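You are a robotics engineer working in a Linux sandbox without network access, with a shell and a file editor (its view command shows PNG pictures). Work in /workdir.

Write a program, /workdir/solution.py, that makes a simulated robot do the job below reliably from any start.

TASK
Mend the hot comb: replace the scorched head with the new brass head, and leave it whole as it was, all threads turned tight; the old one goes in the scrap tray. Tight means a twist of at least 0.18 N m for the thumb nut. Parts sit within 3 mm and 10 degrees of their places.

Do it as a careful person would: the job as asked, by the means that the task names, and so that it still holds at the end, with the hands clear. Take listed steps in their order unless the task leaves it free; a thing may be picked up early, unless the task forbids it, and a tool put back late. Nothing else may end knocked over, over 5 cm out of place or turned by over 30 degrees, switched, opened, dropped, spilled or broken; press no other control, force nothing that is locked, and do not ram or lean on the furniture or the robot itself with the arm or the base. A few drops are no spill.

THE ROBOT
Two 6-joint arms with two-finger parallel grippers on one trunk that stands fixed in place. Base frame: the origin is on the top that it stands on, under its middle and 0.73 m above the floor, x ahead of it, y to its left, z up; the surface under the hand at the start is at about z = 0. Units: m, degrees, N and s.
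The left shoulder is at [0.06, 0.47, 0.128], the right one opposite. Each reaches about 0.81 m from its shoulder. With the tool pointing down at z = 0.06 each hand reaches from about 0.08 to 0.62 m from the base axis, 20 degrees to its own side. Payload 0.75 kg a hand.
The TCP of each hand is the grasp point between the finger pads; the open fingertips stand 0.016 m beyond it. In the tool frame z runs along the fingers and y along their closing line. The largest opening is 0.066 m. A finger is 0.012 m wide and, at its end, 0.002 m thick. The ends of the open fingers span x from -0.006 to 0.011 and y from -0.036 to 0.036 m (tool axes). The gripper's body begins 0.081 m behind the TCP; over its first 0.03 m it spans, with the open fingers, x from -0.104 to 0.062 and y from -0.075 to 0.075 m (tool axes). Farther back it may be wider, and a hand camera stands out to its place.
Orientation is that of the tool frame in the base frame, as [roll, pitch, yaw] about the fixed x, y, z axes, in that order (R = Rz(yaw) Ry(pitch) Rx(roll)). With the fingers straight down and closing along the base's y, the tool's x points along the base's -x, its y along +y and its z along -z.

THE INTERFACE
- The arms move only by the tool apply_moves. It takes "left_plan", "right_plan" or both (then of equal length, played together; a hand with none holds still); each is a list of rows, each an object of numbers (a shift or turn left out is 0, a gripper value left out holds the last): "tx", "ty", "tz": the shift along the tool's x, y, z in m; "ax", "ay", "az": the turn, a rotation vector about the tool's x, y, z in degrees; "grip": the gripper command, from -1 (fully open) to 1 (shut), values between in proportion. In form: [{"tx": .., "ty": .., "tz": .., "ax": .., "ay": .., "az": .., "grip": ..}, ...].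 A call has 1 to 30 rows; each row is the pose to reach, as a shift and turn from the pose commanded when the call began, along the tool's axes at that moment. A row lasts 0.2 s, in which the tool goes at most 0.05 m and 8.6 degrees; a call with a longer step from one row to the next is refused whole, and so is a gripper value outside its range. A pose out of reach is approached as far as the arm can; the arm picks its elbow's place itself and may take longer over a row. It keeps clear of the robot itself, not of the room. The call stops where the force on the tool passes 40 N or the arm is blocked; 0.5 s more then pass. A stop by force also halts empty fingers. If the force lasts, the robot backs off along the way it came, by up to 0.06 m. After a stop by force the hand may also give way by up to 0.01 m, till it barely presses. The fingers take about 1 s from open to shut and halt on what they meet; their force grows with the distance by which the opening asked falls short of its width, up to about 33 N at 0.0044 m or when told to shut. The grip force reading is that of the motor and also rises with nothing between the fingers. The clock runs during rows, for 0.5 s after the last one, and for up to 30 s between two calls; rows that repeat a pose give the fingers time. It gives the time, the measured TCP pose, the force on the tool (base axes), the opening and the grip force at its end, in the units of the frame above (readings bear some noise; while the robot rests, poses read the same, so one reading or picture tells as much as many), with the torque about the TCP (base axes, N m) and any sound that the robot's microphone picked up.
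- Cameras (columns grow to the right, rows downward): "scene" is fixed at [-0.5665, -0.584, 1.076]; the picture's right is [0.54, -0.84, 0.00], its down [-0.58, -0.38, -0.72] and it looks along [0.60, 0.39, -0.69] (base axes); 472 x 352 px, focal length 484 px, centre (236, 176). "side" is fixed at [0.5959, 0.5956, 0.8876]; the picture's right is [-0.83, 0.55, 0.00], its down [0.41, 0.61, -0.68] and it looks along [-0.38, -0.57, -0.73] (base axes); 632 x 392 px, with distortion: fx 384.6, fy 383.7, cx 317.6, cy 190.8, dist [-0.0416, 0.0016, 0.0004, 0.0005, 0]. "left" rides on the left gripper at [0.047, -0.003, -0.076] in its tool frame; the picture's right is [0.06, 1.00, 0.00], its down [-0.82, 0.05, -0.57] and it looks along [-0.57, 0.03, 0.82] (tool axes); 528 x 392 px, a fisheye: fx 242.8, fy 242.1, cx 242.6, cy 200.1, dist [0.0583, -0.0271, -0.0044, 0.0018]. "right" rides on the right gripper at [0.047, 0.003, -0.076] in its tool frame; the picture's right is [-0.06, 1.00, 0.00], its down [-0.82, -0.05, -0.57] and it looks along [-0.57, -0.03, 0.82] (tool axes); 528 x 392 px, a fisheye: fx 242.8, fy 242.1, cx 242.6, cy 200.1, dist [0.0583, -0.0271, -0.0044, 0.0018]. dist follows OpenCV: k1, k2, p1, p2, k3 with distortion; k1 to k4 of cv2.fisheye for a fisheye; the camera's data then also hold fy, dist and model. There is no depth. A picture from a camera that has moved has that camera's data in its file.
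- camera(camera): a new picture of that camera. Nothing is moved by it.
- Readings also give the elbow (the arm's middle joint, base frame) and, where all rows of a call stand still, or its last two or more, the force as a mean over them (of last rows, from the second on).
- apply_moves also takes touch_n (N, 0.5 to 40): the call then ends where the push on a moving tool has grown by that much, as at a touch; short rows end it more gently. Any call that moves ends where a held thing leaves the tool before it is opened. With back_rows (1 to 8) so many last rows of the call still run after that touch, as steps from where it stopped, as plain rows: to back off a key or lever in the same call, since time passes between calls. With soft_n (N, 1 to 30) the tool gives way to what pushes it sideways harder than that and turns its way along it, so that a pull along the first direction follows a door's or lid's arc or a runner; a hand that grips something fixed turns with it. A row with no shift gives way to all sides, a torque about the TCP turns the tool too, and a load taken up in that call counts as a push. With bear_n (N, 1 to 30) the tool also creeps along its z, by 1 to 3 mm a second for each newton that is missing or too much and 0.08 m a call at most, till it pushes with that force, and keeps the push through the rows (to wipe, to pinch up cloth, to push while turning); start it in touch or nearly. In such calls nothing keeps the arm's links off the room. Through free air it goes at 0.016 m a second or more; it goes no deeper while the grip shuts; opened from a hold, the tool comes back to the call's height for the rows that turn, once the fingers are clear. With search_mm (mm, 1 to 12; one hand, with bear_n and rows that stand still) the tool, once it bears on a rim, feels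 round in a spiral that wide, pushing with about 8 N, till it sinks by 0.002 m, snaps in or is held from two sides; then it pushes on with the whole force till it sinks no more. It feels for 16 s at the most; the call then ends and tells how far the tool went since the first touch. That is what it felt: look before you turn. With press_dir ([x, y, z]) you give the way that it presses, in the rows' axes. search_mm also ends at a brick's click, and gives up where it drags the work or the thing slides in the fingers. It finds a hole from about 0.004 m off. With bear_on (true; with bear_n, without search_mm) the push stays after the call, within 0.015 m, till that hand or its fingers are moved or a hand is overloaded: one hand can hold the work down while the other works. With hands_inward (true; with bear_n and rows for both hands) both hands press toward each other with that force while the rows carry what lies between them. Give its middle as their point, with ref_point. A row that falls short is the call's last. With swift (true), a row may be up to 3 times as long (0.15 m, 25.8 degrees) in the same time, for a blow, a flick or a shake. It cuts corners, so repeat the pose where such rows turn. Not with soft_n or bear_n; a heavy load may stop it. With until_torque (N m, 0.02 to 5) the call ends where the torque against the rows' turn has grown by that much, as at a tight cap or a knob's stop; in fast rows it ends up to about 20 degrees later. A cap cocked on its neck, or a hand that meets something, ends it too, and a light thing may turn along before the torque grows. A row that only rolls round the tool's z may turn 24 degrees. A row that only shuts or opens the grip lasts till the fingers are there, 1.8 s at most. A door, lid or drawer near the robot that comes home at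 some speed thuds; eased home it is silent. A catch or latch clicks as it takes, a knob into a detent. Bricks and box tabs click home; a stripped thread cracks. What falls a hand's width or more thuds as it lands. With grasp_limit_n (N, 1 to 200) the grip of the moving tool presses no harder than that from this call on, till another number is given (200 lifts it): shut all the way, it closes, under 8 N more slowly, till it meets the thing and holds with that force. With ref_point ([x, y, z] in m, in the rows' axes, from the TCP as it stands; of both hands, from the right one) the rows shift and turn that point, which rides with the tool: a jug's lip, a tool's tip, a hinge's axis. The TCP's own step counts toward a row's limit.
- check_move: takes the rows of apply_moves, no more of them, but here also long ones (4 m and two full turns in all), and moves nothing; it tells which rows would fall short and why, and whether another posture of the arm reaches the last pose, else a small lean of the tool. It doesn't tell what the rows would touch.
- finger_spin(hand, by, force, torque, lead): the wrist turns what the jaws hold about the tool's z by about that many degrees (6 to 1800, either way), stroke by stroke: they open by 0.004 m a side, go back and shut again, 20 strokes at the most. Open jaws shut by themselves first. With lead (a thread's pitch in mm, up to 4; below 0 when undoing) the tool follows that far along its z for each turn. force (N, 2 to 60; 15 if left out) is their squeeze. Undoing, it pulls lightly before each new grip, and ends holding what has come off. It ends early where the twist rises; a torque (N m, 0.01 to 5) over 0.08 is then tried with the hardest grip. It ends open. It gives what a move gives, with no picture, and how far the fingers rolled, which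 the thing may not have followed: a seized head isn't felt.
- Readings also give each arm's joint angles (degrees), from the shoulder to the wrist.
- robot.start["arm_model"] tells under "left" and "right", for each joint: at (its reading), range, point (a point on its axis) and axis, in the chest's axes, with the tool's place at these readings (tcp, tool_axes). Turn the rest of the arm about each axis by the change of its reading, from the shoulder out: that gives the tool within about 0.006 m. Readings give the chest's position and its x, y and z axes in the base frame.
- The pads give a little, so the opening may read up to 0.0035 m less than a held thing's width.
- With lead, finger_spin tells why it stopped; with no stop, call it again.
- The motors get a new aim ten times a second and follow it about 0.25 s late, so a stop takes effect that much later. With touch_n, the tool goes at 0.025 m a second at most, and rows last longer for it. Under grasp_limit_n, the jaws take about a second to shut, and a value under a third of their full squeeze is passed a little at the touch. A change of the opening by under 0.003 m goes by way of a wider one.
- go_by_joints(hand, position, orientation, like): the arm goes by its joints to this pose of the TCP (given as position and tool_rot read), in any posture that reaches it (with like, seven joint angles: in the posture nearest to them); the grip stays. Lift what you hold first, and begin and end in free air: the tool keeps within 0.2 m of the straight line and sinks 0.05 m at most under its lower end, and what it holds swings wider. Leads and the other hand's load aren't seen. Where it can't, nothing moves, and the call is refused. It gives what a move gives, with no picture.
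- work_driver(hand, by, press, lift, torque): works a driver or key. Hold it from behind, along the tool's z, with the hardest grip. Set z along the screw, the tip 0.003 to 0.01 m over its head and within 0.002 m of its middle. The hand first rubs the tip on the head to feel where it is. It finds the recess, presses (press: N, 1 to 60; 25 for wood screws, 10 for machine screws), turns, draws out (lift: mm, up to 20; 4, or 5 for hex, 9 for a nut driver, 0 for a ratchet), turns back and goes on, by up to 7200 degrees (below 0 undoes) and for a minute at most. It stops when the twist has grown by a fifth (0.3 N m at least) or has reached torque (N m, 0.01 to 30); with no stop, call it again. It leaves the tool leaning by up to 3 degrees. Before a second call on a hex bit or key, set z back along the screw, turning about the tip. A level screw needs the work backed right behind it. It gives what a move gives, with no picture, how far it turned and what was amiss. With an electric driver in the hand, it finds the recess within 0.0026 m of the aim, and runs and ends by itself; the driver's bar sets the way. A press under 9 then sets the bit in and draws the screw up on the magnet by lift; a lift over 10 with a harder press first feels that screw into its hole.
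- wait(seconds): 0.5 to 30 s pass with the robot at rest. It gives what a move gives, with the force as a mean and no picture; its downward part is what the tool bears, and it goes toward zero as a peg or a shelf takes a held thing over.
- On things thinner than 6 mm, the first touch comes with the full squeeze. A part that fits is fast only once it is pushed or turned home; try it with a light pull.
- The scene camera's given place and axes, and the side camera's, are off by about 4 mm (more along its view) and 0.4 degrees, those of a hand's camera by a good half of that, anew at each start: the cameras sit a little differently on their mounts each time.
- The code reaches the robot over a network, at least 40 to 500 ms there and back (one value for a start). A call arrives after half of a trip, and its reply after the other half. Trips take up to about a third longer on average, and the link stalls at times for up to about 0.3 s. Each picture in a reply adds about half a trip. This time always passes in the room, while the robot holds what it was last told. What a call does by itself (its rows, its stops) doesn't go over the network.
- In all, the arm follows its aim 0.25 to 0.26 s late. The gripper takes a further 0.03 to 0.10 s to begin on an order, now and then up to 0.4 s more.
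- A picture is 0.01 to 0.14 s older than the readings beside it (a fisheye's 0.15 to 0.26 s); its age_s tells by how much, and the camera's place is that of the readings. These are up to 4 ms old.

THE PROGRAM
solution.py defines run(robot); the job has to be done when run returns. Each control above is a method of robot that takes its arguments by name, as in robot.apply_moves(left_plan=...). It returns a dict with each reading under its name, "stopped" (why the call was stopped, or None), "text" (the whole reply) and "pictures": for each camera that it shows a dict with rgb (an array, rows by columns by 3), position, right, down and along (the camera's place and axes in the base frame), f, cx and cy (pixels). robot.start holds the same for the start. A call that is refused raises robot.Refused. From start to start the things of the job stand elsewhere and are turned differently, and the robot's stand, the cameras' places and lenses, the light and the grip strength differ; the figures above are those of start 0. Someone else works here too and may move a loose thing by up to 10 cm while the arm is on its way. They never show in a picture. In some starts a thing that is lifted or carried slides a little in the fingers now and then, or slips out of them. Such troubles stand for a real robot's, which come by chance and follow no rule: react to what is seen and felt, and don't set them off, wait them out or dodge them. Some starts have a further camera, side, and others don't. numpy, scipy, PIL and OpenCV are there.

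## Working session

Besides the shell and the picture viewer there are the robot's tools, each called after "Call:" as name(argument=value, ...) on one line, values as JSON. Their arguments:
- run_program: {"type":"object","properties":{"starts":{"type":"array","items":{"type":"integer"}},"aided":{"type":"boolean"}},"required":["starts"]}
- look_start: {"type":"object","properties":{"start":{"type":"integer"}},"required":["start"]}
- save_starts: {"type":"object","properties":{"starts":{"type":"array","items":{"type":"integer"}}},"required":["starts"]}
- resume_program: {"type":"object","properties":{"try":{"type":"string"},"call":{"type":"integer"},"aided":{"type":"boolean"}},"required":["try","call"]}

Start 0 reads:
time: 0.0
left_position: [0.3004, 0.4699, 0.3249]
left_tool_rot: [179.9, -0.7, -180.0]
left_force: [-0.4, -0.2, 0.0]
left_moment: [-0.05, -0.03, -0.02]
left_grip_width: 0.0659
left_gripper_force: 0.1
left_joint angles: [0.1, -19.1, 0.0, 90.9, -0.1, 109.0, 0.1]
left_elbow: [0.0179, 0.4701, 0.4308]
right_position: [0.3006, -0.4697, 0.3254]
right_tool_rot: [-179.9, -0.6, 180.0]
right_force: [-0.5, -0.4, -0.8]
right_moment: [0.0, -0.03, 0.02]
right_grip_width: 0.0659
right_gripper_force: 0.1
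right_joint angles: [0.1, -19.1, 0.0, 90.9, -0.1, 108.9, 0.1]
right_elbow: [0.018, -0.4701, 0.4309]
chest position: [0.0001, 0.0, 0.128]
chest axes: [[1.0, 0.0, 0.0], [0.0, 1.0, 0.0], [0.0, 0.0, 1.0]]
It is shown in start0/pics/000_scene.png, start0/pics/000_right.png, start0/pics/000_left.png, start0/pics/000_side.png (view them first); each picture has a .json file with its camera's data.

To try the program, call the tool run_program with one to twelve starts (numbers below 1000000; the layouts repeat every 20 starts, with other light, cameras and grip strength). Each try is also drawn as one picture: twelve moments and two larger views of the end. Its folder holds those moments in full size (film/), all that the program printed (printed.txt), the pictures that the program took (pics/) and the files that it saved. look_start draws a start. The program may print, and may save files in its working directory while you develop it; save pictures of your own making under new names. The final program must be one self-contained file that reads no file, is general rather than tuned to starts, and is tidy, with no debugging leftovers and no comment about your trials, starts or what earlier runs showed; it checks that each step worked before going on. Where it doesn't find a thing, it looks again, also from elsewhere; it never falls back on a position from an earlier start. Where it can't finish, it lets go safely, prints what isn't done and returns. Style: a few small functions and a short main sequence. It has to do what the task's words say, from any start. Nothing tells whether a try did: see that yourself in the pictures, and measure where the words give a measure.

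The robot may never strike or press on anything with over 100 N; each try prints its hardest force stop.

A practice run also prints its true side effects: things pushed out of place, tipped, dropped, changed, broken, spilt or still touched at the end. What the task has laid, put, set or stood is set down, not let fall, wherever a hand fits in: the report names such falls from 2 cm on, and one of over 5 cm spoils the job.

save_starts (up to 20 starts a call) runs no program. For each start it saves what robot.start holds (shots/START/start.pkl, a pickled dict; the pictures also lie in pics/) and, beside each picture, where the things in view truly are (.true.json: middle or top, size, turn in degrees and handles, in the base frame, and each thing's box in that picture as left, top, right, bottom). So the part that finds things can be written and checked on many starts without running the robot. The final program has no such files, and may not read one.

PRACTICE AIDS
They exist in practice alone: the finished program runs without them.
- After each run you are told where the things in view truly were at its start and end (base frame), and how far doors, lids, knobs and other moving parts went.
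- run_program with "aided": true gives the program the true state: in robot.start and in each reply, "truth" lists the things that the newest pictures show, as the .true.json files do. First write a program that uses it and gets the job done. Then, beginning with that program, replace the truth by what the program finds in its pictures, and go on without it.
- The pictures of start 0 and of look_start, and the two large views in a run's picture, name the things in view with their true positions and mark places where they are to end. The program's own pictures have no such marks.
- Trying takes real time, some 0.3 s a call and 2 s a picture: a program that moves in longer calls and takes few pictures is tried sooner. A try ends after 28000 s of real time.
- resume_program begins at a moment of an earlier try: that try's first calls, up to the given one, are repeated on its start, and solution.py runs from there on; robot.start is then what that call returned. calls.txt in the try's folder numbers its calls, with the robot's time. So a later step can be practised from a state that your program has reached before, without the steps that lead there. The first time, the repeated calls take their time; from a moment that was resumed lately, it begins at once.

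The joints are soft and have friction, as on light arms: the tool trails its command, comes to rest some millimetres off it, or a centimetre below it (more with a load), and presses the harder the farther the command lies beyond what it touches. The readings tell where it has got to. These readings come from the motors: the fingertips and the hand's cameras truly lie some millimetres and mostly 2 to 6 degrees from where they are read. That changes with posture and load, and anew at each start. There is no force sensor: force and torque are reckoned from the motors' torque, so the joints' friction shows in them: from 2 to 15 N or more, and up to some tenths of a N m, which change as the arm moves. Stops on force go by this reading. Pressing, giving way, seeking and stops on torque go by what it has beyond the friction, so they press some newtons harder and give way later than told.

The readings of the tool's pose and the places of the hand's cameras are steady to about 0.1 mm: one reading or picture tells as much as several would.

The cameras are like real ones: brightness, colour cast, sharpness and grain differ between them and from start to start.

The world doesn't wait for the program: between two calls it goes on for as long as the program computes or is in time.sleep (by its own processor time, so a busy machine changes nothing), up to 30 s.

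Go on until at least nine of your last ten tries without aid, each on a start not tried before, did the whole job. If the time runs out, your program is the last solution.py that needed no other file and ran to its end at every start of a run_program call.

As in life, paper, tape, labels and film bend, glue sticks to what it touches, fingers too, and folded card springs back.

```bash
cd /workdir; ls -laR . | head -60; nproc; free -g; python3 -c "import cv2, scipy, numpy; print(cv2.__version__, scipy.__version__, numpy.__version__)"
```

```text
.:
total 16
drwxr-xr-x  4 agent agent 4096 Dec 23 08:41 .
drwxr-xr-x 22 root  root  4096 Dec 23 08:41 ..
drwxr-xr-x  2 agent agent 4096 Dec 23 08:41 pics
drwxr-xr-x  3 agent agent 4096 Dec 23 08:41 start0

./pics:
total 8
drwxr-xr-x 2 agent agent 4096 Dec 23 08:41 .
drwxr-xr-x 4 agent agent 4096 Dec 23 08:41 ..

./start0:
total 12
drwxr-xr-x 3 agent agent 4096 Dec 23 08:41 .
drwxr-xr-x 4 agent agent 4096 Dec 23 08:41 ..
drwxr-xr-x 2 agent agent 4096 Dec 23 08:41 pics

./start0/pics:
total 1088
drwxr-xr-x 2 agent agent   4096 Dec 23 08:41 .
drwxr-xr-x 3 agent agent   4096 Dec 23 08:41 ..
-rw-r--r-- 1 agent agent    273 Jan  1  1970 000_left.json
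-rw-r--r-- 1 agent agent 231926 Jan  1  1970 000_left.png
-rw-r--r-- 1 agent agent    277 Jan  1  1970 000_right.json
-rw-r--r-- 1 agent agent 235877 Jan  1  1970 000_right.png
-rw-r--r-- 1 agent agent    197 Jan  1  1970 000_scene.json
-rw-r--r-- 1 agent agent 266767 Jan  1  1970 000_scene.png
-rw-r--r-- 1 agent agent    275 Jan  1  1970 000_side.json
-rw-r--r-- 1 agent agent 345095 Jan  1  1970 000_side.png
2
               total        used        free      shared  buff/cache   available
Mem:               3           0           3           0           0           3
Swap:              0           0           0
4.12.0 1.16.1 2.3.5
```

View /workdir/start0/pics/000_scene.png

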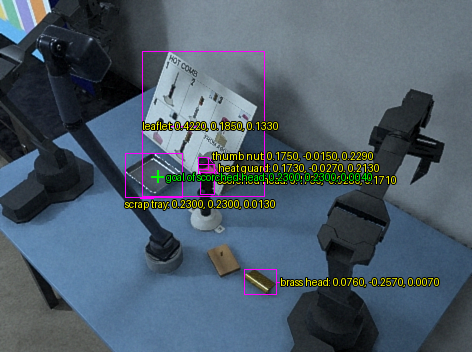

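View /workdir/start0/pics/000_side.png

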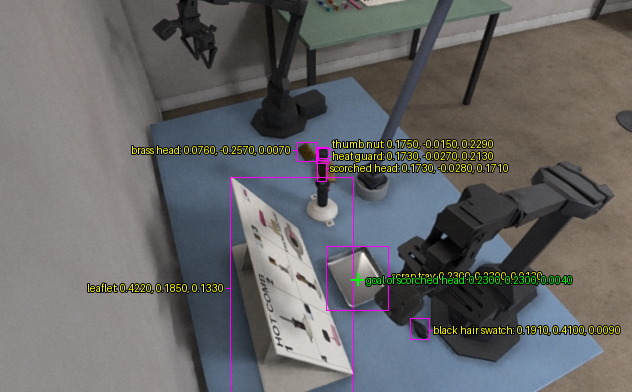

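View /workdir/start0/pics/000_left.png

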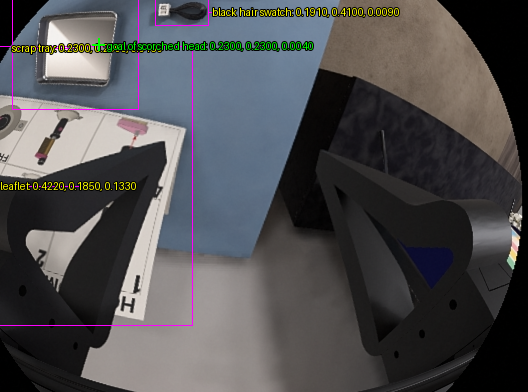

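View /workdir/start0/pics/000_right.png

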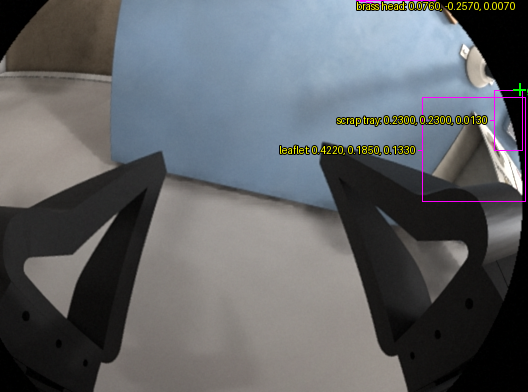

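Call:
save_starts(starts=[0,1,2,3,4,5,6,7,8,9,10,11,12,13,14,15,16,17,18,19])

```text
shots/0: start.pkl, pics/000_scene.true.json, pics/000_right.true.json, pics/000_left.true.json, pics/000_side.true.json
shots/1: start.pkl, pics/000_scene.true.json, pics/000_right.true.json, pics/000_left.true.json, pics/000_side.true.json
shots/2: start.pkl, pics/000_scene.true.json, pics/000_right.true.json, pics/000_left.true.json, pics/000_side.true.json
shots/3: start.pkl, pics/000_scene.true.json, pics/000_right.true.json, pics/000_left.true.json, pics/000_side.true.json
shots/4: start.pkl, pics/000_scene.true.json, pics/000_right.true.json, pics/000_left.true.json, pics/000_side.true.json
shots/5: start.pkl, pics/000_scene.true.json, pics/000_right.true.json, pics/000_left.true.json, pics/000_side.true.json
shots/6: start.pkl, pics/000_scene.true.json, pics/000_right.true.json, pics/000_left.true.json, pics/000_side.true.json
shots/7: start.pkl, pics/000_scene.true.json, pics/000_right.true.json, pics/000_left.true.json, pics/000_side.true.json
shots/8: start.pkl, pics/000_scene.true.json, pics/000_right.true.json, pics/000_left.true.json, pics/000_side.true.json
shots/9: start.pkl, pics/000_scene.true.json, pics/000_right.true.json, pics/000_left.true.json, pics/000_side.true.json
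shots/10: start.pkl, pics/000_scene.true.json, pics/000_right.true.json, pics/000_left.true.json, pics/000_side.true.json
shots/11: start.pkl, pics/000_scene.true.json, pics/000_right.true.json, pics/000_left.true.json, pics/000_side.true.json
shots/12: start.pkl, pics/000_scene.true.json, pics/000_right.true.json, pics/000_left.true.json, pics/000_side.true.json
shots/13: start.pkl, pics/000_scene.true.json, pics/000_right.true.json, pics/000_left.true.json, pics/000_side.true.json
shots/14: start.pkl, pics/000_scene.true.json, pics/000_right.true.json, pics/000_left.true.json, pics/000_side.true.json
shots/15: start.pkl, pics/000_scene.true.json, pics/000_right.true.json, pics/000_left.true.json, pics/000_side.true.json
shots/16: start.pkl, pics/000_scene.true.json, pics/000_right.true.json, pics/000_left.true.json, pics/000_side.true.json
shots/17: start.pkl, pics/000_scene.true.json, pics/000_right.true.json, pics/000_left.true.json, pics/000_side.true.json
shots/18: start.pkl, pics/000_scene.true.json, pics/000_right.true.json, pics/000_left.true.json, pics/000_side.true.json
shots/19: start.pkl, pics/000_scene.true.json, pics/000_right.true.json, pics/000_left.true.json, pics/000_side.true.json
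```

```bash
cd /workdir; cat start0/pics/*.json; echo; ls -R shots | head -40
```

```text
{"position": [0.2547, 0.4668, 0.401], "right": [-0.0602, 0.9982, 0.0035], "down": [0.8236, 0.0477, 0.5651], "along": [0.5639, 0.0368, -0.825], "f": 242.8, "cx": 242.6, "cy": 200.1, "fy": 242.1, "dist": [0.0583, -0.0271, -0.0044, 0.0018], "model": "fisheye", "age_s": 0.205}{"position": [0.2555, -0.466, 0.4017], "right": [0.0605, 0.9982, -0.0009], "down": [0.8225, -0.0494, 0.5665], "along": [0.5654, -0.0351, -0.8241], "f": 242.8, "cx": 242.6, "cy": 200.1, "fy": 242.1, "dist": [0.0583, -0.0271, -0.0044, 0.0018], "model": "fisheye", "age_s": 0.184}{"position": [-0.5665, -0.584, 1.076], "right": [0.5448, -0.8386, 0.0], "down": [-0.5821, -0.3782, -0.7199], "along": [0.6036, 0.3922, -0.6941], "f": 483.6, "cx": 236.0, "cy": 176.0, "age_s": 0.07}{"position": [0.5959, 0.5956, 0.8876], "right": [-0.8329, 0.5534, 0.0], "down": [0.4056, 0.6105, -0.6803], "along": [-0.3765, -0.5666, -0.733], "f": 384.6, "cx": 317.6, "cy": 190.8, "fy": 383.7, "dist": [-0.0416, 0.0016, 0.0004, 0.0005, 0], "model": "radial", "age_s": 0.058}
shots:
0
1
10
11
12
13
14
15
16
17
18
19
2
3
4
5
6
7
8
9

shots/0:
pics
start.pkl

shots/0/pics:
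000_left.json
000_left.png
000_left.true.json
000_right.json
000_right.png
000_right.true.json
000_scene.json
000_scene.png
000_scene.true.json
000_side.json
000_side.png
000_side.true.json
```

```bash
cd /workdir; cat shots/0/pics/000_scene.true.json; echo; cat shots/0/pics/000_side.true.json; echo; python3 -c "
import pickle
d=pickle.load(open('shots/0/start.pkl','rb'))
for k,v in d.items():
    if k=='pictures':
        for c,p in v.items(): print(c,{a:(b if a!='rgb' else b.shape) for a,b in p.items()})
    else: print(k,':',v)
"
```

```text
{"time_s": 0.0, "things": [{"name": "brass head", "centre": [0.076, -0.257, 0.007], "size": [0.045, 0.018, 0.072], "yaw": -7.0, "tilt": 90, "foot_top_z": [-0.007, 0.02], "box": [244, 269, 276, 294]}, {"name": "heat guard", "centre": [0.173, -0.027, 0.213], "size": [0.052, 0.027, 0.012], "yaw": -100.0, "tilt": 0, "foot_top_z": [0.207, 0.219], "box": [198, 164, 214, 176]}, {"name": "thumb nut", "centre": [0.175, -0.015, 0.229], "size": [0.027, 0.027, 0.02], "yaw": -100.0, "tilt": 0, "foot_top_z": [0.219, 0.239], "box": [198, 157, 208, 169]}, {"name": "scorched head", "centre": [0.173, -0.028, 0.171], "size": [0.045, 0.018, 0.072], "yaw": -100.0, "tilt": 0, "foot_top_z": [0.135, 0.207], "box": [200, 172, 214, 194]}, {"name": "scrap", "top": [0.23, 0.23, 0.004], "size": [0.144, 0.114], "yaw": -100.0}, {"name": "black hair swatch", "centre": [0.191, 0.41, 0.009], "size": [0.028, 0.07, 0.018], "yaw": 176.0, "tilt": 0, "foot_top_z": [0.0, 0.018]}, {"name": "leaflet", "centre": [0.422, 0.185, 0.133], "size": [0.42, 0.193, 0.265], "yaw": -105.0, "tilt": 0, "foot_top_z": [0.0, 0.265], "box": [142, 51, 264, 196]}, {"name": "scrap tray", "centre": [0.23, 0.23, 0.013], "size": [0.15, 0.12, 0.025], "yaw": -100.0, "tilt": 0, "foot_top_z": [0.0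, 0.025], "box": [125, 153, 182, 197]}]}
{"time_s": 0.0, "things": [{"name": "brass head", "centre": [0.076, -0.257, 0.007], "size": [0.045, 0.018, 0.072], "yaw": -7.0, "tilt": 90, "foot_top_z": [-0.007, 0.02], "box": [297, 142, 317, 161]}, {"name": "heat guard", "centre": [0.173, -0.027, 0.213], "size": [0.052, 0.027, 0.012], "yaw": -100.0, "tilt": 0, "foot_top_z": [0.207, 0.219], "box": [316, 147, 328, 163]}, {"name": "thumb nut", "centre": [0.175, -0.015, 0.229], "size": [0.027, 0.027, 0.02], "yaw": -100.0, "tilt": 0, "foot_top_z": [0.219, 0.239], "box": [318, 148, 328, 160]}, {"name": "scorched head", "centre": [0.173, -0.028, 0.171], "size": [0.045, 0.018, 0.072], "yaw": -100.0, "tilt": 0, "foot_top_z": [0.135, 0.207], "box": [317, 158, 326, 181]}, {"name": "scrap", "top": [0.23, 0.23, 0.004], "size": [0.144, 0.114], "yaw": -100.0}, {"name": "black hair swatch", "centre": [0.191, 0.41, 0.009], "size": [0.028, 0.07, 0.018], "yaw": 176.0, "tilt": 0, "foot_top_z": [0.0, 0.018], "box": [410, 318, 429, 339]}, {"name": "leaflet", "centre": [0.422, 0.185, 0.133], "size": [0.42, 0.193, 0.265], "yaw": -105.0, "tilt": 0, "foot_top_z": [0.0, 0.265], "box": [230, 177, 353, 399]}, {"name": "scrap tray", "centre": [0.23, 0.23, 0.013], "size": [0.15, 0.12, 0.025], "yaw": -100.0, "tilt": 0, "foot_top_z": [0.0, 0.025], "box": [326, 246, 388, 310]}]}
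stopped : None
text : time: 0.0
left_position: [0.3004, 0.4699, 0.3249]
left_tool_rot: [179.9, -0.7, -180.0]
left_force: [-0.4, -0.2, 0.0]
left_moment: [-0.05, -0.03, -0.02]
left_grip_width: 0.0659
left_gripper_force: 0.1
left_joint angles: [0.1, -19.1, 0.0, 90.9, -0.1, 109.0, 0.1]
left_elbow: [0.0179, 0.4701, 0.4308]
right_position: [0.3006, -0.4697, 0.3254]
right_tool_rot: [-179.9, -0.6, 180.0]
right_force: [-0.5, -0.4, -0.8]
right_moment: [0.0, -0.03, 0.02]
right_grip_width: 0.0659
right_gripper_force: 0.1
right_joint angles: [0.1, -19.1, 0.0, 90.9, -0.1, 108.9, 0.1]
right_elbow: [0.018, -0.4701, 0.4309]
chest position: [0.0001, 0.0, 0.128]
chest axes: [[1.0, 0.0, 0.0], [0.0, 1.0, 0.0], [0.0, 0.0, 1.0]]
time : 0.0
left_position : [0.3004, 0.4699, 0.3249]
left_tool_rot : [179.9, -0.7, -180.0]
left_force : [-0.4, -0.2, 0.0]
left_moment : [-0.05, -0.03, -0.02]
left_grip_width : 0.0659
left_gripper_force : 0.1
left_joint angles : [0.1, -19.1, 0.0, 90.9, -0.1, 109.0, 0.1]
left_elbow : [0.0179, 0.4701, 0.4308]
right_position : [0.3006, -0.4697, 0.3254]
right_tool_rot : [-179.9, -0.6, 180.0]
right_force : [-0.5, -0.4, -0.8]
right_moment : [0.0, -0.03, 0.02]
right_grip_width : 0.0659
right_gripper_force : 0.1
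right_joint angles : [0.1, -19.1, 0.0, 90.9, -0.1, 108.9, 0.1]
right_elbow : [0.018, -0.4701, 0.4309]
chest position : [0.0001, 0.0, 0.128]
chest axes : [[1.0, 0.0, 0.0], [0.0, 1.0, 0.0], [0.0, 0.0, 1.0]]
scene {'position': array([-0.5665, -0.584 ,  1.076 ]), 'right': array([ 0.5448, -0.8386,  0.    ]), 'down': array([-0.5821, -0.3782, -0.7199]), 'along': array([ 0.6036,  0.3922, -0.6941]), 'f': 483.6, 'cx': 236.0, 'cy': 176.0, 'age_s': 0.07, 'rgb': (352, 472, 3)}
right {'position': array([ 0.2555, -0.466 ,  0.4017]), 'right': array([ 6.050e-02,  9.982e-01, -9.000e-04]), 'down': array([ 0.8225, -0.0494,  0.5665]), 'along': array([ 0.5654, -0.0351, -0.8241]), 'f': 242.8, 'cx': 242.6, 'cy': 200.1, 'fy': 242.1, 'dist': array([ 0.0583, -0.0271, -0.0044,  0.0018]), 'model': 'fisheye', 'age_s': 0.184, 'rgb': (392, 528, 3)}
left {'position': array([0.2547, 0.4668, 0.401 ]), 'right': array([-0.0602,  0.9982,  0.0035]), 'down': array([0.8236, 0.0477, 0.5651]), 'along': array([ 0.5639,  0.0368, -0.825 ]), 'f': 242.8, 'cx': 242.6, 'cy': 200.1, 'fy': 242.1, 'dist': array([ 0.0583, -0.0271, -0.0044,  0.0018]), 'model': 'fisheye', 'age_s': 0.205, 'rgb': (392, 528, 3)}
side {'position': array([0.5959, 0.5956, 0.8876]), 'right': array([-0.8329,  0.5534,  0.    ]), 'down': array([ 0.4056,  0.6105, -0.6803]), 'along': array([-0.3765, -0.5666, -0.733 ]), 'f': 384.6, 'cx': 317.6, 'cy': 190.8, 'fy': 383.7, 'dist': array([-0.0416,  0.0016,  0.0004,  0.0005,  0.    ]), 'model': 'radial', 'age_s': 0.058, 'rgb': (392, 632, 3)}
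arm_model : {'left': {'at': [0.15, -19.09, 0.0, 90.88, -0.13, 108.97, 0.08], 'range': [[-175.0, 175.0], [-104.0, 70.0], [0.0, 0.0], [2.0, 178.0], [-175.0, 175.0], [-105.0, 126.0], [-175.0, 175.0]], 'point': [[0.06, 0.47, -0.048], [0.06, 0.47, 0.0], [0.06, 0.47, 0.0], [0.0181, 0.4701, 0.303], [0.2081, 0.4696, 0.3655], [0.3031, 0.4694, 0.3968], [0.3017, 0.4696, 0.292]], 'axis': [[0.0, 0.0, -1.0], [0.0026, 1.0, 0.0], [0.0, 0.0, 0.0], [0.0026, 1.0, 0.0], [-0.9499, 0.0025, -0.3125], [0.0019, 1.0, 0.0022], [0.0133, -0.0022, 0.9999]], 'slides': [False, False, False, False, False, False, False], 'tcp': [0.3005, 0.4698, 0.197], 'tool_axes': [[-0.9999, -0.0004, 0.0125], [-0.0003, 1.0, 0.0022], [-0.0125, 0.0022, -0.9999]]}, 'right': {'at': [0.13, -19.14, 0.0, 90.85, -0.06, 108.94, 0.11], 'range': [[-175.0, 175.0], [-104.0, 70.0], [0.0, 0.0], [2.0, 178.0], [-175.0, 175.0], [-105.0, 126.0], [-175.0, 175.0]], 'point': [[0.06, -0.47, -0.048], [0.06, -0.47, 0.0], [0.06, -0.47, 0.0], [0.0179, -0.4701, 0.303], [0.2078, -0.4697, 0.3657], [0.3028, -0.4695, 0.3971], [0.3015, -0.4696, 0.2924]], 'axis': [[0.0, 0.0, 1.0], [-0.0022, 1.0, 0.0], [0.0, 0.0, 0.0], [-0.0022, 1.0, 0.0], [0.9495, 0.0021, 0.3138], [-0.0019, 1.0, -0.001], [-0.0115, -0.001, -0.9999]], 'slides': [False, False, False, False, False, False, False], 'tcp': [0.3005, -0.4697, 0.1974], 'tool_axes': [[-0.9999, 0.0008, 0.0107], [0.0008, 1.0, -0.001], [-0.0107, -0.001, -0.9999]]}}
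```

```bash
cd /workdir; python3 -c "
import json,glob
for s in range(20):
    seen={}
    for f in glob.glob(f'shots/{s}/pics/*.true.json'):
        j=json.load(open(f))
        its=j if isinstance(j,list) else j.get('things',j)
        for t in its:
            seen[t['name']]=t
    print(s)
    for n,t in sorted(seen.items()):
        print('   ',{k:v for k,v in t.items() if k!='box'})
" | head -120
```

```text
0
    {'name': 'black hair swatch', 'centre': [0.191, 0.41, 0.009], 'size': [0.028, 0.07, 0.018], 'yaw': 176.0, 'tilt': 0, 'foot_top_z': [0.0, 0.018]}
    {'name': 'brass head', 'centre': [0.076, -0.257, 0.007], 'size': [0.045, 0.018, 0.072], 'yaw': -7.0, 'tilt': 90, 'foot_top_z': [-0.007, 0.02]}
    {'name': 'heat guard', 'centre': [0.173, -0.027, 0.213], 'size': [0.052, 0.027, 0.012], 'yaw': -100.0, 'tilt': 0, 'foot_top_z': [0.207, 0.219]}
    {'name': 'leaflet', 'centre': [0.422, 0.185, 0.133], 'size': [0.42, 0.193, 0.265], 'yaw': -105.0, 'tilt': 0, 'foot_top_z': [0.0, 0.265]}
    {'name': 'scorched head', 'centre': [0.173, -0.028, 0.171], 'size': [0.045, 0.018, 0.072], 'yaw': -100.0, 'tilt': 0, 'foot_top_z': [0.135, 0.207]}
    {'name': 'scrap', 'top': [0.23, 0.23, 0.004], 'size': [0.144, 0.114], 'yaw': -100.0}
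    {'name': 'scrap tray', 'centre': [0.23, 0.23, 0.013], 'size': [0.15, 0.12, 0.025], 'yaw': -100.0, 'tilt': 0, 'foot_top_z': [0.0, 0.025]}
    {'name': 'thumb nut', 'centre': [0.175, -0.015, 0.229], 'size': [0.027, 0.027, 0.02], 'yaw': -100.0, 'tilt': 0, 'foot_top_z': [0.219, 0.239]}
1
    {'name': 'black hair swatch', 'centre': [0.156, 0.374, 0.009], 'size': [0.028, 0.07, 0.018], 'yaw': 176.0, 'tilt': 0, 'foot_top_z': [0.0, 0.018]}
    {'name': 'brass head', 'centre': [0.174, 0.033, 0.036], 'size': [0.045, 0.018, 0.072], 'yaw': 121.0, 'tilt': 0, 'foot_top_z': [0.0, 0.072]}
    {'name': 'heat guard', 'centre': [0.138, -0.063, 0.213], 'size': [0.052, 0.027, 0.012], 'yaw': -100.0, 'tilt': 0, 'foot_top_z': [0.207, 0.219]}
    {'name': 'leaflet', 'centre': [0.429, 0.19, 0.133], 'size': [0.42, 0.193, 0.265], 'yaw': -82.0, 'tilt': 0, 'foot_top_z': [0.0, 0.265]}
    {'name': 'peg block', 'centre': [0.106, -0.237, 0.017], 'size': [0.09, 0.06, 0.034], 'yaw': -100.0, 'tilt': 0, 'foot_top_z': [0.0, 0.034]}
    {'name': 'scorched head', 'centre': [0.138, -0.063, 0.171], 'size': [0.045, 0.018, 0.072], 'yaw': -100.0, 'tilt': 0, 'foot_top_z': [0.135, 0.207]}
    {'name': 'scrap', 'top': [0.195, 0.194, 0.004], 'size': [0.144, 0.114], 'yaw': -100.0}
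    {'name': 'scrap tray', 'centre': [0.195, 0.194, 0.013], 'size': [0.15, 0.12, 0.025], 'yaw': -100.0, 'tilt': 0, 'foot_top_z': [0.0, 0.025]}
    {'name': 'thumb nut', 'centre': [0.14, -0.05, 0.229], 'size': [0.027, 0.027, 0.02], 'yaw': -100.0, 'tilt': 0, 'foot_top_z': [0.219, 0.239]}
2
    {'name': 'black hair swatch', 'centre': [0.156, 0.304, 0.009], 'size': [0.028, 0.07, 0.018], 'yaw': 176.0, 'tilt': 0, 'foot_top_z': [0.0, 0.018]}
    {'name': 'brass head', 'centre': [0.082, -0.077, 0.036], 'size': [0.045, 0.018, 0.072], 'yaw': -106.0, 'tilt': 0, 'foot_top_z': [0.0, 0.072]}
    {'name': 'heat guard', 'centre': [0.138, -0.133, 0.213], 'size': [0.052, 0.027, 0.012], 'yaw': -100.0, 'tilt': 0, 'foot_top_z': [0.207, 0.219]}
    {'name': 'leaflet', 'centre': [0.443, 0.12, 0.133], 'size': [0.42, 0.193, 0.265], 'yaw': -112.0, 'tilt': 0, 'foot_top_z': [0.0, 0.265]}
    {'name': 'peg block', 'centre': [0.106, -0.307, 0.017], 'size': [0.09, 0.06, 0.034], 'yaw': -100.0, 'tilt': 0, 'foot_top_z': [0.0, 0.034]}
    {'name': 'scorched head', 'centre': [0.138, -0.134, 0.171], 'size': [0.045, 0.018, 0.072], 'yaw': -100.0, 'tilt': 0, 'foot_top_z': [0.135, 0.207]}
    {'name': 'scrap', 'top': [0.195, 0.124, 0.004], 'size': [0.144, 0.114], 'yaw': -100.0}
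    {'name': 'thumb nut', 'centre': [0.14, -0.121, 0.229], 'size': [0.027, 0.027, 0.02], 'yaw': -100.0, 'tilt': 0, 'foot_top_z': [0.219, 0.239]}
3
    {'name': 'brass head', 'centre': [0.212, 0.109, 0.036], 'size': [0.045, 0.018, 0.072], 'yaw': 168.0, 'tilt': 0, 'foot_top_z': [0.0, 0.072]}
    {'name': 'heat guard', 'centre': [0.138, 0.079, 0.213], 'size': [0.052, 0.027, 0.012], 'yaw': -100.0, 'tilt': 0, 'foot_top_z': [0.207, 0.219]}
    {'name': 'leaflet', 'centre': [0.363, 0.337, 0.133], 'size': [0.42, 0.193, 0.265], 'yaw': -90.0, 'tilt': 0, 'foot_top_z': [0.0, 0.265]}
    {'name': 'scorched head', 'centre': [0.138, 0.078, 0.171], 'size': [0.045, 0.018, 0.072], 'yaw': -100.0, 'tilt': 0, 'foot_top_z': [0.135, 0.207]}
    {'name': 'scrap', 'top': [0.194, 0.336, 0.004], 'size': [0.144, 0.114], 'yaw': -100.0}
    {'name': 'scrap tray', 'centre': [0.194, 0.336, 0.013], 'size': [0.15, 0.12, 0.025], 'yaw': -100.0, 'tilt': 0, 'foot_top_z': [0.0, 0.025]}
    {'name': 'thumb nut', 'centre': [0.14, 0.091, 0.229], 'size': [0.027, 0.027, 0.02], 'yaw': -100.0, 'tilt': 0, 'foot_top_z': [0.219, 0.239]}
4
    {'name': 'black hair swatch', 'centre': [0.262, 0.41, 0.009], 'size': [0.028, 0.07, 0.018], 'yaw': 176.0, 'tilt': 0, 'foot_top_z': [0.0, 0.018]}
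    {'name': 'brass head', 'centre': [0.294, -0.08, 0.036], 'size': [0.045, 0.018, 0.072], 'yaw': 100.0, 'tilt': 0, 'foot_top_z': [0.0, 0.072]}
    {'name': 'heat guard', 'centre': [0.244, -0.027, 0.213], 'size': [0.052, 0.027, 0.012], 'yaw': -100.0, 'tilt': 0, 'foot_top_z': [0.207, 0.219]}
    {'name': 'leaflet', 'centre': [0.529, 0.211, 0.133], 'size': [0.42, 0.193, 0.265], 'yaw': -89.0, 'tilt': 0, 'foot_top_z': [0.0, 0.265]}
    {'name': 'peg block', 'centre': [0.212, -0.201, 0.017], 'size': [0.09, 0.06, 0.034], 'yaw': -100.0, 'tilt': 0, 'foot_top_z': [0.0, 0.034]}
    {'name': 'scorched head', 'centre': [0.244, -0.028, 0.171], 'size': [0.045, 0.018, 0.072], 'yaw': -100.0, 'tilt': 0, 'foot_top_z': [0.135, 0.207]}
    {'name': 'scrap', 'top': [0.301, 0.23, 0.004], 'size': [0.144, 0.114], 'yaw': -100.0}
    {'name': 'scrap tray', 'centre': [0.301, 0.23, 0.013], 'size': [0.15, 0.12, 0.025], 'yaw': -100.0, 'tilt': 0, 'foot_top_z': [0.0, 0.025]}
    {'name': 'thumb nut', 'centre': [0.246, -0.015, 0.229], 'size': [0.027, 0.027, 0.02], 'yaw': -100.0, 'tilt': 0, 'foot_top_z': [0.219, 0.239]}
5
    {'name': 'black hair swatch', 'centre': [0.262, 0.339, 0.009], 'size': [0.028, 0.07, 0.018], 'yaw': 176.0, 'tilt': 0, 'foot_top_z': [0.0, 0.018]}
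    {'name': 'brass head', 'centre': [0.3, -0.158, 0.007], 'size': [0.045, 0.018, 0.072], 'yaw': 165.0, 'tilt': 90, 'foot_top_z': [-0.007, 0.02]}
    {'name': 'heat guard', 'centre': [0.244, -0.098, 0.213], 'size': [0.052, 0.027, 0.012], 'yaw': -100.0, 'tilt': 0, 'foot_top_z': [0.207, 0.219]}
    {'name': 'leaflet', 'centre': [0.499, 0.143, 0.133], 'size': [0.42, 0.193, 0.265], 'yaw': -104.0, 'tilt': 0, 'foot_top_z': [0.0, 0.265]}
    {'name': 'peg block', 'centre': [0.212, -0.272, 0.017], 'size': [0.09, 0.06, 0.034], 'yaw': -100.0, 'tilt': 0, 'foot_top_z': [0.0, 0.034]}
    {'name': 'scorched head', 'centre': [0.244, -0.099, 0.171], 'size': [0.045, 0.018, 0.072], 'yaw': -100.0, 'tilt': 0, 'foot_top_z': [0.135, 0.207]}
    {'name': 'scrap', 'top': [0.301, 0.159, 0.004], 'size': [0.144, 0.114], 'yaw': -100.0}
    {'name': 'scrap tray', 'centre': [0.301, 0.159, 0.013], 'size': [0.15, 0.12, 0.025], 'yaw': -100.0, 'tilt': 0, 'foot_top_z': [0.0, 0.025]}
    {'name': 'thumb nut', 'centre': [0.246, -0.085, 0.229], 'size': [0.027, 0.027, 0.02], 'yaw': -100.0, 'tilt': 0, 'foot_top_z': [0.219, 0.239]}
6
    {'name': 'black hair swatch', 'centre': [0.333, 0.41, 0.009], 'size': [0.028, 0.07, 0.018], 'yaw': 176.0, 'tilt': 0, 'foot_top_z': [0.0, 0.018]}
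    {'name': 'brass head', 'centre': [0.362, -0.064, 0.036], 'size': [0.045, 0.018, 0.072], 'yaw': 76.0, 'tilt': 0, 'foot_top_z': [0.0, 0.072]}
    {'name': 'heat guard', 'centre': [0.314, -0.027, 0.213], 'size': [0.052, 0.027, 0.012], 'yaw': -100.0, 'tilt': 0, 'foot_top_z': [0.207, 0.219]}
    {'name': 'peg block', 'centre': [0.283, -0.201, 0.017], 'size': [0.09, 0.06, 0.034], 'yaw': -100.0, 'tilt': 0, 'foot_top_z': [0.0, 0.034]}
    {'name': 'scorched head', 'centre': [0.314, -0.028, 0.171], 'size': [0.045, 0.018, 0.072], 'yaw': -100.0, 'tilt': 0, 'foot_top_z': [0.135, 0.207]}
    {'name': 'scrap', 'top': [0.372, 0.23, 0.004], 'size': [0.144, 0.114], 'yaw': -100.0}
    {'name': 'scrap tray', 'centre': [0.372, 0.23, 0.013], 'size': [0.15, 0.12, 0.025], 'yaw': -100.0, 'tilt': 0, 'foot_top_z': [0.0, 0.025]}
    {'name': 'thumb nut', 'centre': [0.317, -0.015, 0.229], 'size': [0.027, 0.027, 0.02], 'yaw': -100.0, 'tilt': 0, 'foot_top_z': [0.219, 0.239]}
7
    {'name': 'black hair swatch', 'centre': [0.262, 0.339, 0.009], 'size': [0.028, 0.07, 0.018], 'yaw': 176.0, 'tilt': 0, 'foot_top_z': [0.0, 0.018]}
    {'name': 'brass head', 'centre': [0.132, -0.204, 0.036], 'size': [0.045, 0.018, 0.072], 'yaw': -149.0, 'tilt': 0, 'foot_top_z': [0.0, 0.072]}
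    {'name': 'heat guard', 'centre': [0.244, -0.098, 0.213], 'size': [0.052, 0.027, 0.012], 'yaw': -100.0, 'tilt': 0, 'foot_top_z': [0.207, 0.219]}
    {'name': 'peg block', 'centre': [0.212, -0.272, 0.017], 'size': [0.09, 0.06, 0.034], 'yaw': -100.0, 'tilt': 0, 'foot_top_z': [0.0, 0.034]}
    {'name': 'scorched head', 'centre': [0.244, -0.098, 0.171], 'size': [0.045, 0.018, 0.072], 'yaw': -100.0, 'tilt': 0, 'foot_top_z': [0.135, 0.207]}
    {'name': 'scrap', 'top': [0.301, 0.159, 0.004], 'size': [0.144, 0.114], 'yaw': -100.0}
    {'name': 'scrap tray', 'centre': [0.301, 0.159, 0.013], 'size': [0.15, 0.12, 0.025], 'yaw': -100.0, 'tilt': 0, 'foot_top_z': [0.0, 0.025]}
    {'name': 'thumb nut', 'centre': [0.246, -0.085, 0.229], 'size': [0.027, 0.027, 0.02], 'yaw': -100.0, 'tilt': 0, 'foot_top_z': [0.219, 0.239]}
8
    {'name': 'black hair swatch', 'centre': [0.156, 0.303, 0.009], 'size': [0.028, 0.07, 0.018], 'yaw': 176.0, 'tilt': 0, 'foot_top_z': [0.0, 0.018]}
    {'name': 'brass head', 'centre': [0.197, -0.087, 0.036], 'size': [0.045, 0.018, 0.072], 'yaw': -121.0, 'tilt': 0, 'foot_top_z': [0.0, 0.072]}
    {'name': 'heat guard', 'centre': [0.138, -0.133, 0.213], 'size': [0.052, 0.027, 0.012], 'yaw': -100.0, 'tilt': 0, 'foot_top_z': [0.207, 0.219]}
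    {'name': 'peg block', 'centre': [0.106, -0.308, 0.017], 'size': [0.09, 0.06, 0.034], 'yaw': -100.0, 'tilt': 0, 'foot_top_z': [0.0, 0.034]}
    {'name': 'scorched head', 'centre': [0.138, -0.134, 0.171], 'size': [0.045, 0.018, 0.072], 'yaw': -100.0, 'tilt': 0, 'foot_top_z': [0.135, 0.207]}
    {'name': 'scrap', 'top': [0.195, 0.124, 0.004], 'size': [0.144, 0.114], 'yaw': -100.0}
    {'name': 'thumb nut', 'centre': [0.14, -0.121, 0.229], 'size': [0.027, 0.027, 0.02], 'yaw': -100.0, 'tilt': 0, 'foot_top_z': [0.219, 0.239]}
9
    {'name': 'brass head', 'centre': [0.482, -0.144, 0.007], 'size': [0.045, 0.018, 0.072], 'yaw': -129.0, 'tilt': 90, 'foot_top_z': [-0.007, 0.02]}
    {'name': 'heat guard', 'centre': [0.314, 0.043, 0.213], 'size': [0.052, 0.027, 0.012], 'yaw': -100.0, 'tilt': 0, 'foot_top_z': [0.207, 0.219]}
    {'name': 'leaflet', 'centre': [0.574, 0.263, 0.133], 'size': [0.42, 0.193, 0.265], 'yaw': -93.0, 'tilt': 0, 'foot_top_z': [0.0, 0.265]}
    {'name': 'scorched head', 'centre': [0.314, 0.043, 0.171], 'size': [0.045, 0.018, 0.072], 'yaw': -100.0, 'tilt': 0, 'foot_top_z': [0.135, 0.207]}
    {'name': 'scrap', 'top': [0.372, 0.3, 0.004], 'size': [0.144, 0.114], 'yaw': -100.0}
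    {'name': 'scrap tray', 'centre': [0.372, 0.3, 0.013], 'size': [0.15, 0.12, 0.025], 'yaw': -100.0, 'tilt': 0, 'foot_top_z': [0.0, 0.025]}
    {'name': 'thumb nut', 'centre': [0.317, 0.056, 0.229], 'size': [0.027, 0.027, 0.02], 'yaw': -100.0, 'tilt': 0, 'foot_top_z': [0.219, 0.239]}
10
    {'name': 'black hair swatch', 'centre': [0.156, 0.374, 0.009], 'size': [0.028, 0.07, 0.018], 'yaw': 176.0, 'tilt': 0, 'foot_top_z': [0.0, 0.018]}
    {'name': 'brass head', 'centre': [0.186, -0.182, 0.036], 'size': [0.045, 0.018, 0.072], 'yaw': -125.0, 'tilt': 0, 'foot_top_z': [0.0, 0.072]}
    {'name': 'heat guard', 'centre': [0.138, -0.063, 0.213], 'size': [0.052, 0.027, 0.012], 'yaw': -100.0, 'tilt': 0, 'foot_top_z': [0.207, 0.219]}
    {'name': 'leaflet', 'centre': [0.436, 0.2, 0.133], 'size': [0.42, 0.193, 0.265], 'yaw': -93.0, 'tilt': 0, 'foot_top_z': [0.0, 0.265]}
    {'name': 'peg block', 'centre': [0.243, -0.183, 0.017], 'size': [0.09, 0.06, 0.034], 'yaw': -83.0, 'tilt': 0, 'foot_top_z': [0.0, 0.034]}
    {'name': 'scorched head', 'centre': [0.138, -0.063, 0.171], 'size': [0.045, 0.018, 0.072], 'yaw': -100.0, 'tilt': 0, 'foot_top_z': [0.135, 0.207]}
    {'name': 'scrap', 'top': [0.195, 0.194, 0.004], 'size': [0.144, 0.114], 'yaw': -100.0}
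    {'name': 'scrap tray', 'centre': [0.195, 0.194, 0.013], 'size': [0.15, 0.12, 0.025], 'yaw': -100.0, 'tilt': 0, 'foot_top_z': [0.0, 0.025]}
    {'name': 'thumb nut', 'centre': [0.14, -0.05, 0.229], 'size': [0.027, 0.027, 0.02], 'yaw': -100.0, 'tilt': 0, 'foot_top_z': [0.219, 0.239]}
11
    {'name': 'black hair swatch', 'centre': [0.227, 0.445, 0.009], 'size': [0.028, 0.07, 0.018], 'yaw': 176.0, 'tilt': 0, 'foot_top_z': [0.0, 0.018]}
    {'name': 'brass head', 'centre': [0.142, -0.183, 0.036], 'size': [0.045, 0.018, 0.072], 'yaw': -136.0, 'tilt': 0, 'foot_top_z': [0.0, 0.072]}
    {'name': 'heat guard', 'centre': [0.208, 0.008, 0.213], 'size': [0.052, 0.027, 0.012], 'yaw': -100.0, 'tilt': 0, 'foot_top_z': [0.207, 0.219]}
    {'name': 'leaflet', 'centre': [0.467, 0.177, 0.133], 'size': [0.42, 0.193, 0.265], 'yaw': -110.0, 'tilt': 0, 'foot_top_z': [0.0, 0.265]}
    {'name': 'scorched head', 'centre': [0.208, 0.007, 0.171], 'size': [0.045, 0.018, 0.072], 'yaw': -100.0, 'tilt': 0, 'foot_top_z': [0.135, 0.207]}
    {'name': 'scrap', 'top': [0.265, 0.265, 0.004], 'size': [0.144, 0.114], 'yaw': -100.0}
    {'name': 'scrap tray', 'centre': [0.265, 0.265, 0.013], 'size': [0.15, 0.12, 0.025], 'yaw': -100.0, 'tilt': 0, 'foot_top_z': [0.0, 0.025]}
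    {'name': 'thumb nut', 'centre': [0.211, 0.021, 0.229], 'size': [0.027, 0.027, 0.02], 'yaw': -100.0, 'tilt': 0, 'foot_top_z': [0.219, 0.239]}
12
    {'name': 'black hair swatch', 'centre': [0.191, 0.339, 0.009], 'size': [0.028, 0.07, 0.018], 'yaw': 176.0, 'tilt': 0, 'foot_top_z': [0.0, 0.018]}
    {'name': 'brass head', 'centre': [0.05, -0.312, 0.036], 'size': [0.045, 0.018, 0.072], 'yaw': 168.0, 'tilt': 0, 'foot_top_z': [0.0, 0.072]}
    {'name': 'heat guard', 'centre': [0.173, -0.098, 0.213], 'size': [0.052, 0.027, 0.012], 'yaw': -100.0, 'tilt': 0, 'foot_top_z': [0.207, 0.219]}
    {'name': 'leaflet', 'centre': [0.457, 0.168, 0.133], 'size': [0.42, 0.193, 0.265], 'yaw': -101.0, 'tilt': 0, 'foot_top_z': [0.0, 0.265]}
    {'name': 'peg block', 'centre': [0.141, -0.272, 0.017], 'size': [0.09, 0.06, 0.034], 'yaw': -100.0, 'tilt': 0, 'foot_top_z': [0.0, 0.034]}
    {'name': 'scorched head', 'centre': [0.173, -0.099, 0.171], 'size': [0.045, 0.018, 0.072], 'yaw': -100.0, 'tilt': 0, 'foot_top_z': [0.135, 0.207]}
    {'name': 'scrap', 'top': [0.23, 0.159, 0.004], 'size': [0.144, 0.114], 'yaw': -100.0}
    {'name': 'thumb nut', 'centre': [0.175, -0.085, 0.229], 'size': [0.027, 0.027, 0.02], 'yaw': -100.0, 'tilt': 0, 'foot_top_z': [0.219, 0.239]}
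13
    {'name': 'black hair swatch', 'centre': [0.191, 0.268, 0.009], 'size': [0.028, 0.07, 0.018], 'yaw': 176.0, 'tilt': 0, 'foot_top_z': [0.0, 0.018]}Exception ignored on flushing sys.stdout:
BrokenPipeError: [Errno 32] Broken pipe
```

```bash
cd /workdir; mkdir -p tmp; cat > tmp/truth.py <<'E'
import json,glob
def truth(s):
    seen={}
    for f in glob.glob(f'/workdir/shots/{s}/pics/*.true.json'):
        for t in json.load(open(f))['things']:
            seen[t['name']]=t
    return seen
E
python3 -c "
import sys; sys.path.insert(0,'tmp')
from truth import truth
import os
for s in range(20):
    T=truth(s)
    def f(n):
        t=T.get(n)
        if not t: return '-'
        c=t.get('centre',t.get('top'))
        return '(%.3f %.3f %.3f y%d t%d)'%(*c,t['yaw'],t.get('tilt',0))
    print(s,'side' if os.path.exists(f'shots/{s}/pics/000_side.png') else '    ','nut',f('thumb nut'),'brass',f('brass head'),'peg',f('peg block'),'tray',f('scrap'),'leaf',f('leaflet'), set(T)-{'thumb nut','brass head','peg block','scrap','leaflet','scrap tray','heat guard','scorched head','black hair swatch'})
"
python3 -c "
from PIL import Image
W=Image.new('RGB',(472*4,352*3))
for i in range(12):
    W.paste(Image.open(f'/workdir/shots/{i}/pics/000_scene.png'),((i%4)*472,(i//4)*352))
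W.save('/workdir/tmp/scenes.png')
"
```

```text
0 side nut (0.175 -0.015 0.229 y-100 t0) brass (0.076 -0.257 0.007 y-7 t90) peg - tray (0.230 0.230 0.004 y-100 t0) leaf (0.422 0.185 0.133 y-105 t0) set()
1 side nut (0.140 -0.050 0.229 y-100 t0) brass (0.174 0.033 0.036 y121 t0) peg (0.106 -0.237 0.017 y-100 t0) tray (0.195 0.194 0.004 y-100 t0) leaf (0.429 0.190 0.133 y-82 t0) set()
2 side nut (0.140 -0.121 0.229 y-100 t0) brass (0.082 -0.077 0.036 y-106 t0) peg (0.106 -0.307 0.017 y-100 t0) tray (0.195 0.124 0.004 y-100 t0) leaf (0.443 0.120 0.133 y-112 t0) set()
3 side nut (0.140 0.091 0.229 y-100 t0) brass (0.212 0.109 0.036 y168 t0) peg - tray (0.194 0.336 0.004 y-100 t0) leaf (0.363 0.337 0.133 y-90 t0) set()
4 side nut (0.246 -0.015 0.229 y-100 t0) brass (0.294 -0.080 0.036 y100 t0) peg (0.212 -0.201 0.017 y-100 t0) tray (0.301 0.230 0.004 y-100 t0) leaf (0.529 0.211 0.133 y-89 t0) set()
5 side nut (0.246 -0.085 0.229 y-100 t0) brass (0.300 -0.158 0.007 y165 t90) peg (0.212 -0.272 0.017 y-100 t0) tray (0.301 0.159 0.004 y-100 t0) leaf (0.499 0.143 0.133 y-104 t0) set()
6 side nut (0.317 -0.015 0.229 y-100 t0) brass (0.362 -0.064 0.036 y76 t0) peg (0.283 -0.201 0.017 y-100 t0) tray (0.372 0.230 0.004 y-100 t0) leaf - set()
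7 side nut (0.246 -0.085 0.229 y-100 t0) brass (0.132 -0.204 0.036 y-149 t0) peg (0.212 -0.272 0.017 y-100 t0) tray (0.301 0.159 0.004 y-100 t0) leaf - set()
8 side nut (0.140 -0.121 0.229 y-100 t0) brass (0.197 -0.087 0.036 y-121 t0) peg (0.106 -0.308 0.017 y-100 t0) tray (0.195 0.124 0.004 y-100 t0) leaf - set()
9 side nut (0.317 0.056 0.229 y-100 t0) brass (0.482 -0.144 0.007 y-129 t90) peg - tray (0.372 0.300 0.004 y-100 t0) leaf (0.574 0.263 0.133 y-93 t0) set()
10 side nut (0.140 -0.050 0.229 y-100 t0) brass (0.186 -0.182 0.036 y-125 t0) peg (0.243 -0.183 0.017 y-83 t0) tray (0.195 0.194 0.004 y-100 t0) leaf (0.436 0.200 0.133 y-93 t0) set()
11 side nut (0.211 0.021 0.229 y-100 t0) brass (0.142 -0.183 0.036 y-136 t0) peg - tray (0.265 0.265 0.004 y-100 t0) leaf (0.467 0.177 0.133 y-110 t0) set()
12 side nut (0.175 -0.085 0.229 y-100 t0) brass (0.050 -0.312 0.036 y168 t0) peg (0.141 -0.272 0.017 y-100 t0) tray (0.230 0.159 0.004 y-100 t0) leaf (0.457 0.168 0.133 y-101 t0) set()
13 side nut (0.175 -0.156 0.229 y-100 t0) brass (0.189 -0.231 0.036 y80 t0) peg (0.141 -0.343 0.017 y-100 t0) tray (0.230 0.088 0.004 y-100 t0) leaf - set()
14 side nut (0.175 0.056 0.229 y-100 t0) brass (0.257 -0.179 0.036 y-146 t0) peg - tray (0.230 0.300 0.004 y-100 t0) leaf (0.454 0.269 0.133 y-105 t0) set()
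15 side nut (0.175 -0.085 0.229 y-100 t0) brass (0.099 -0.092 0.036 y-27 t0) peg (0.141 -0.272 0.017 y-100 t0) tray (0.230 0.159 0.004 y-100 t0) leaf (0.451 0.136 0.133 y-89 t0) set()
16 side nut (0.211 0.021 0.229 y-100 t0) brass (0.126 -0.010 0.023 y-119 t90) peg - tray (0.265 0.265 0.004 y-100 t0) leaf (0.487 0.251 0.133 y-107 t0) set()
17 side nut (0.211 -0.121 0.229 y-100 t0) brass (0.137 -0.082 0.036 y26 t0) peg (0.177 -0.307 0.017 y-100 t0) tray (0.265 0.124 0.004 y-100 t0) leaf - set()
18 side nut (0.211 -0.050 0.229 y-100 t0) brass (0.184 0.012 0.036 y169 t0) peg (0.177 -0.237 0.017 y-100 t0) tray (0.265 0.194 0.004 y-100 t0) leaf - set()
19 side nut (0.317 -0.085 0.229 y-100 t0) brass (0.138 -0.131 0.007 y40 t90) peg (0.211 -0.236 0.017 y-72 t0) tray (0.372 0.159 0.004 y-100 t0) leaf - set()
```

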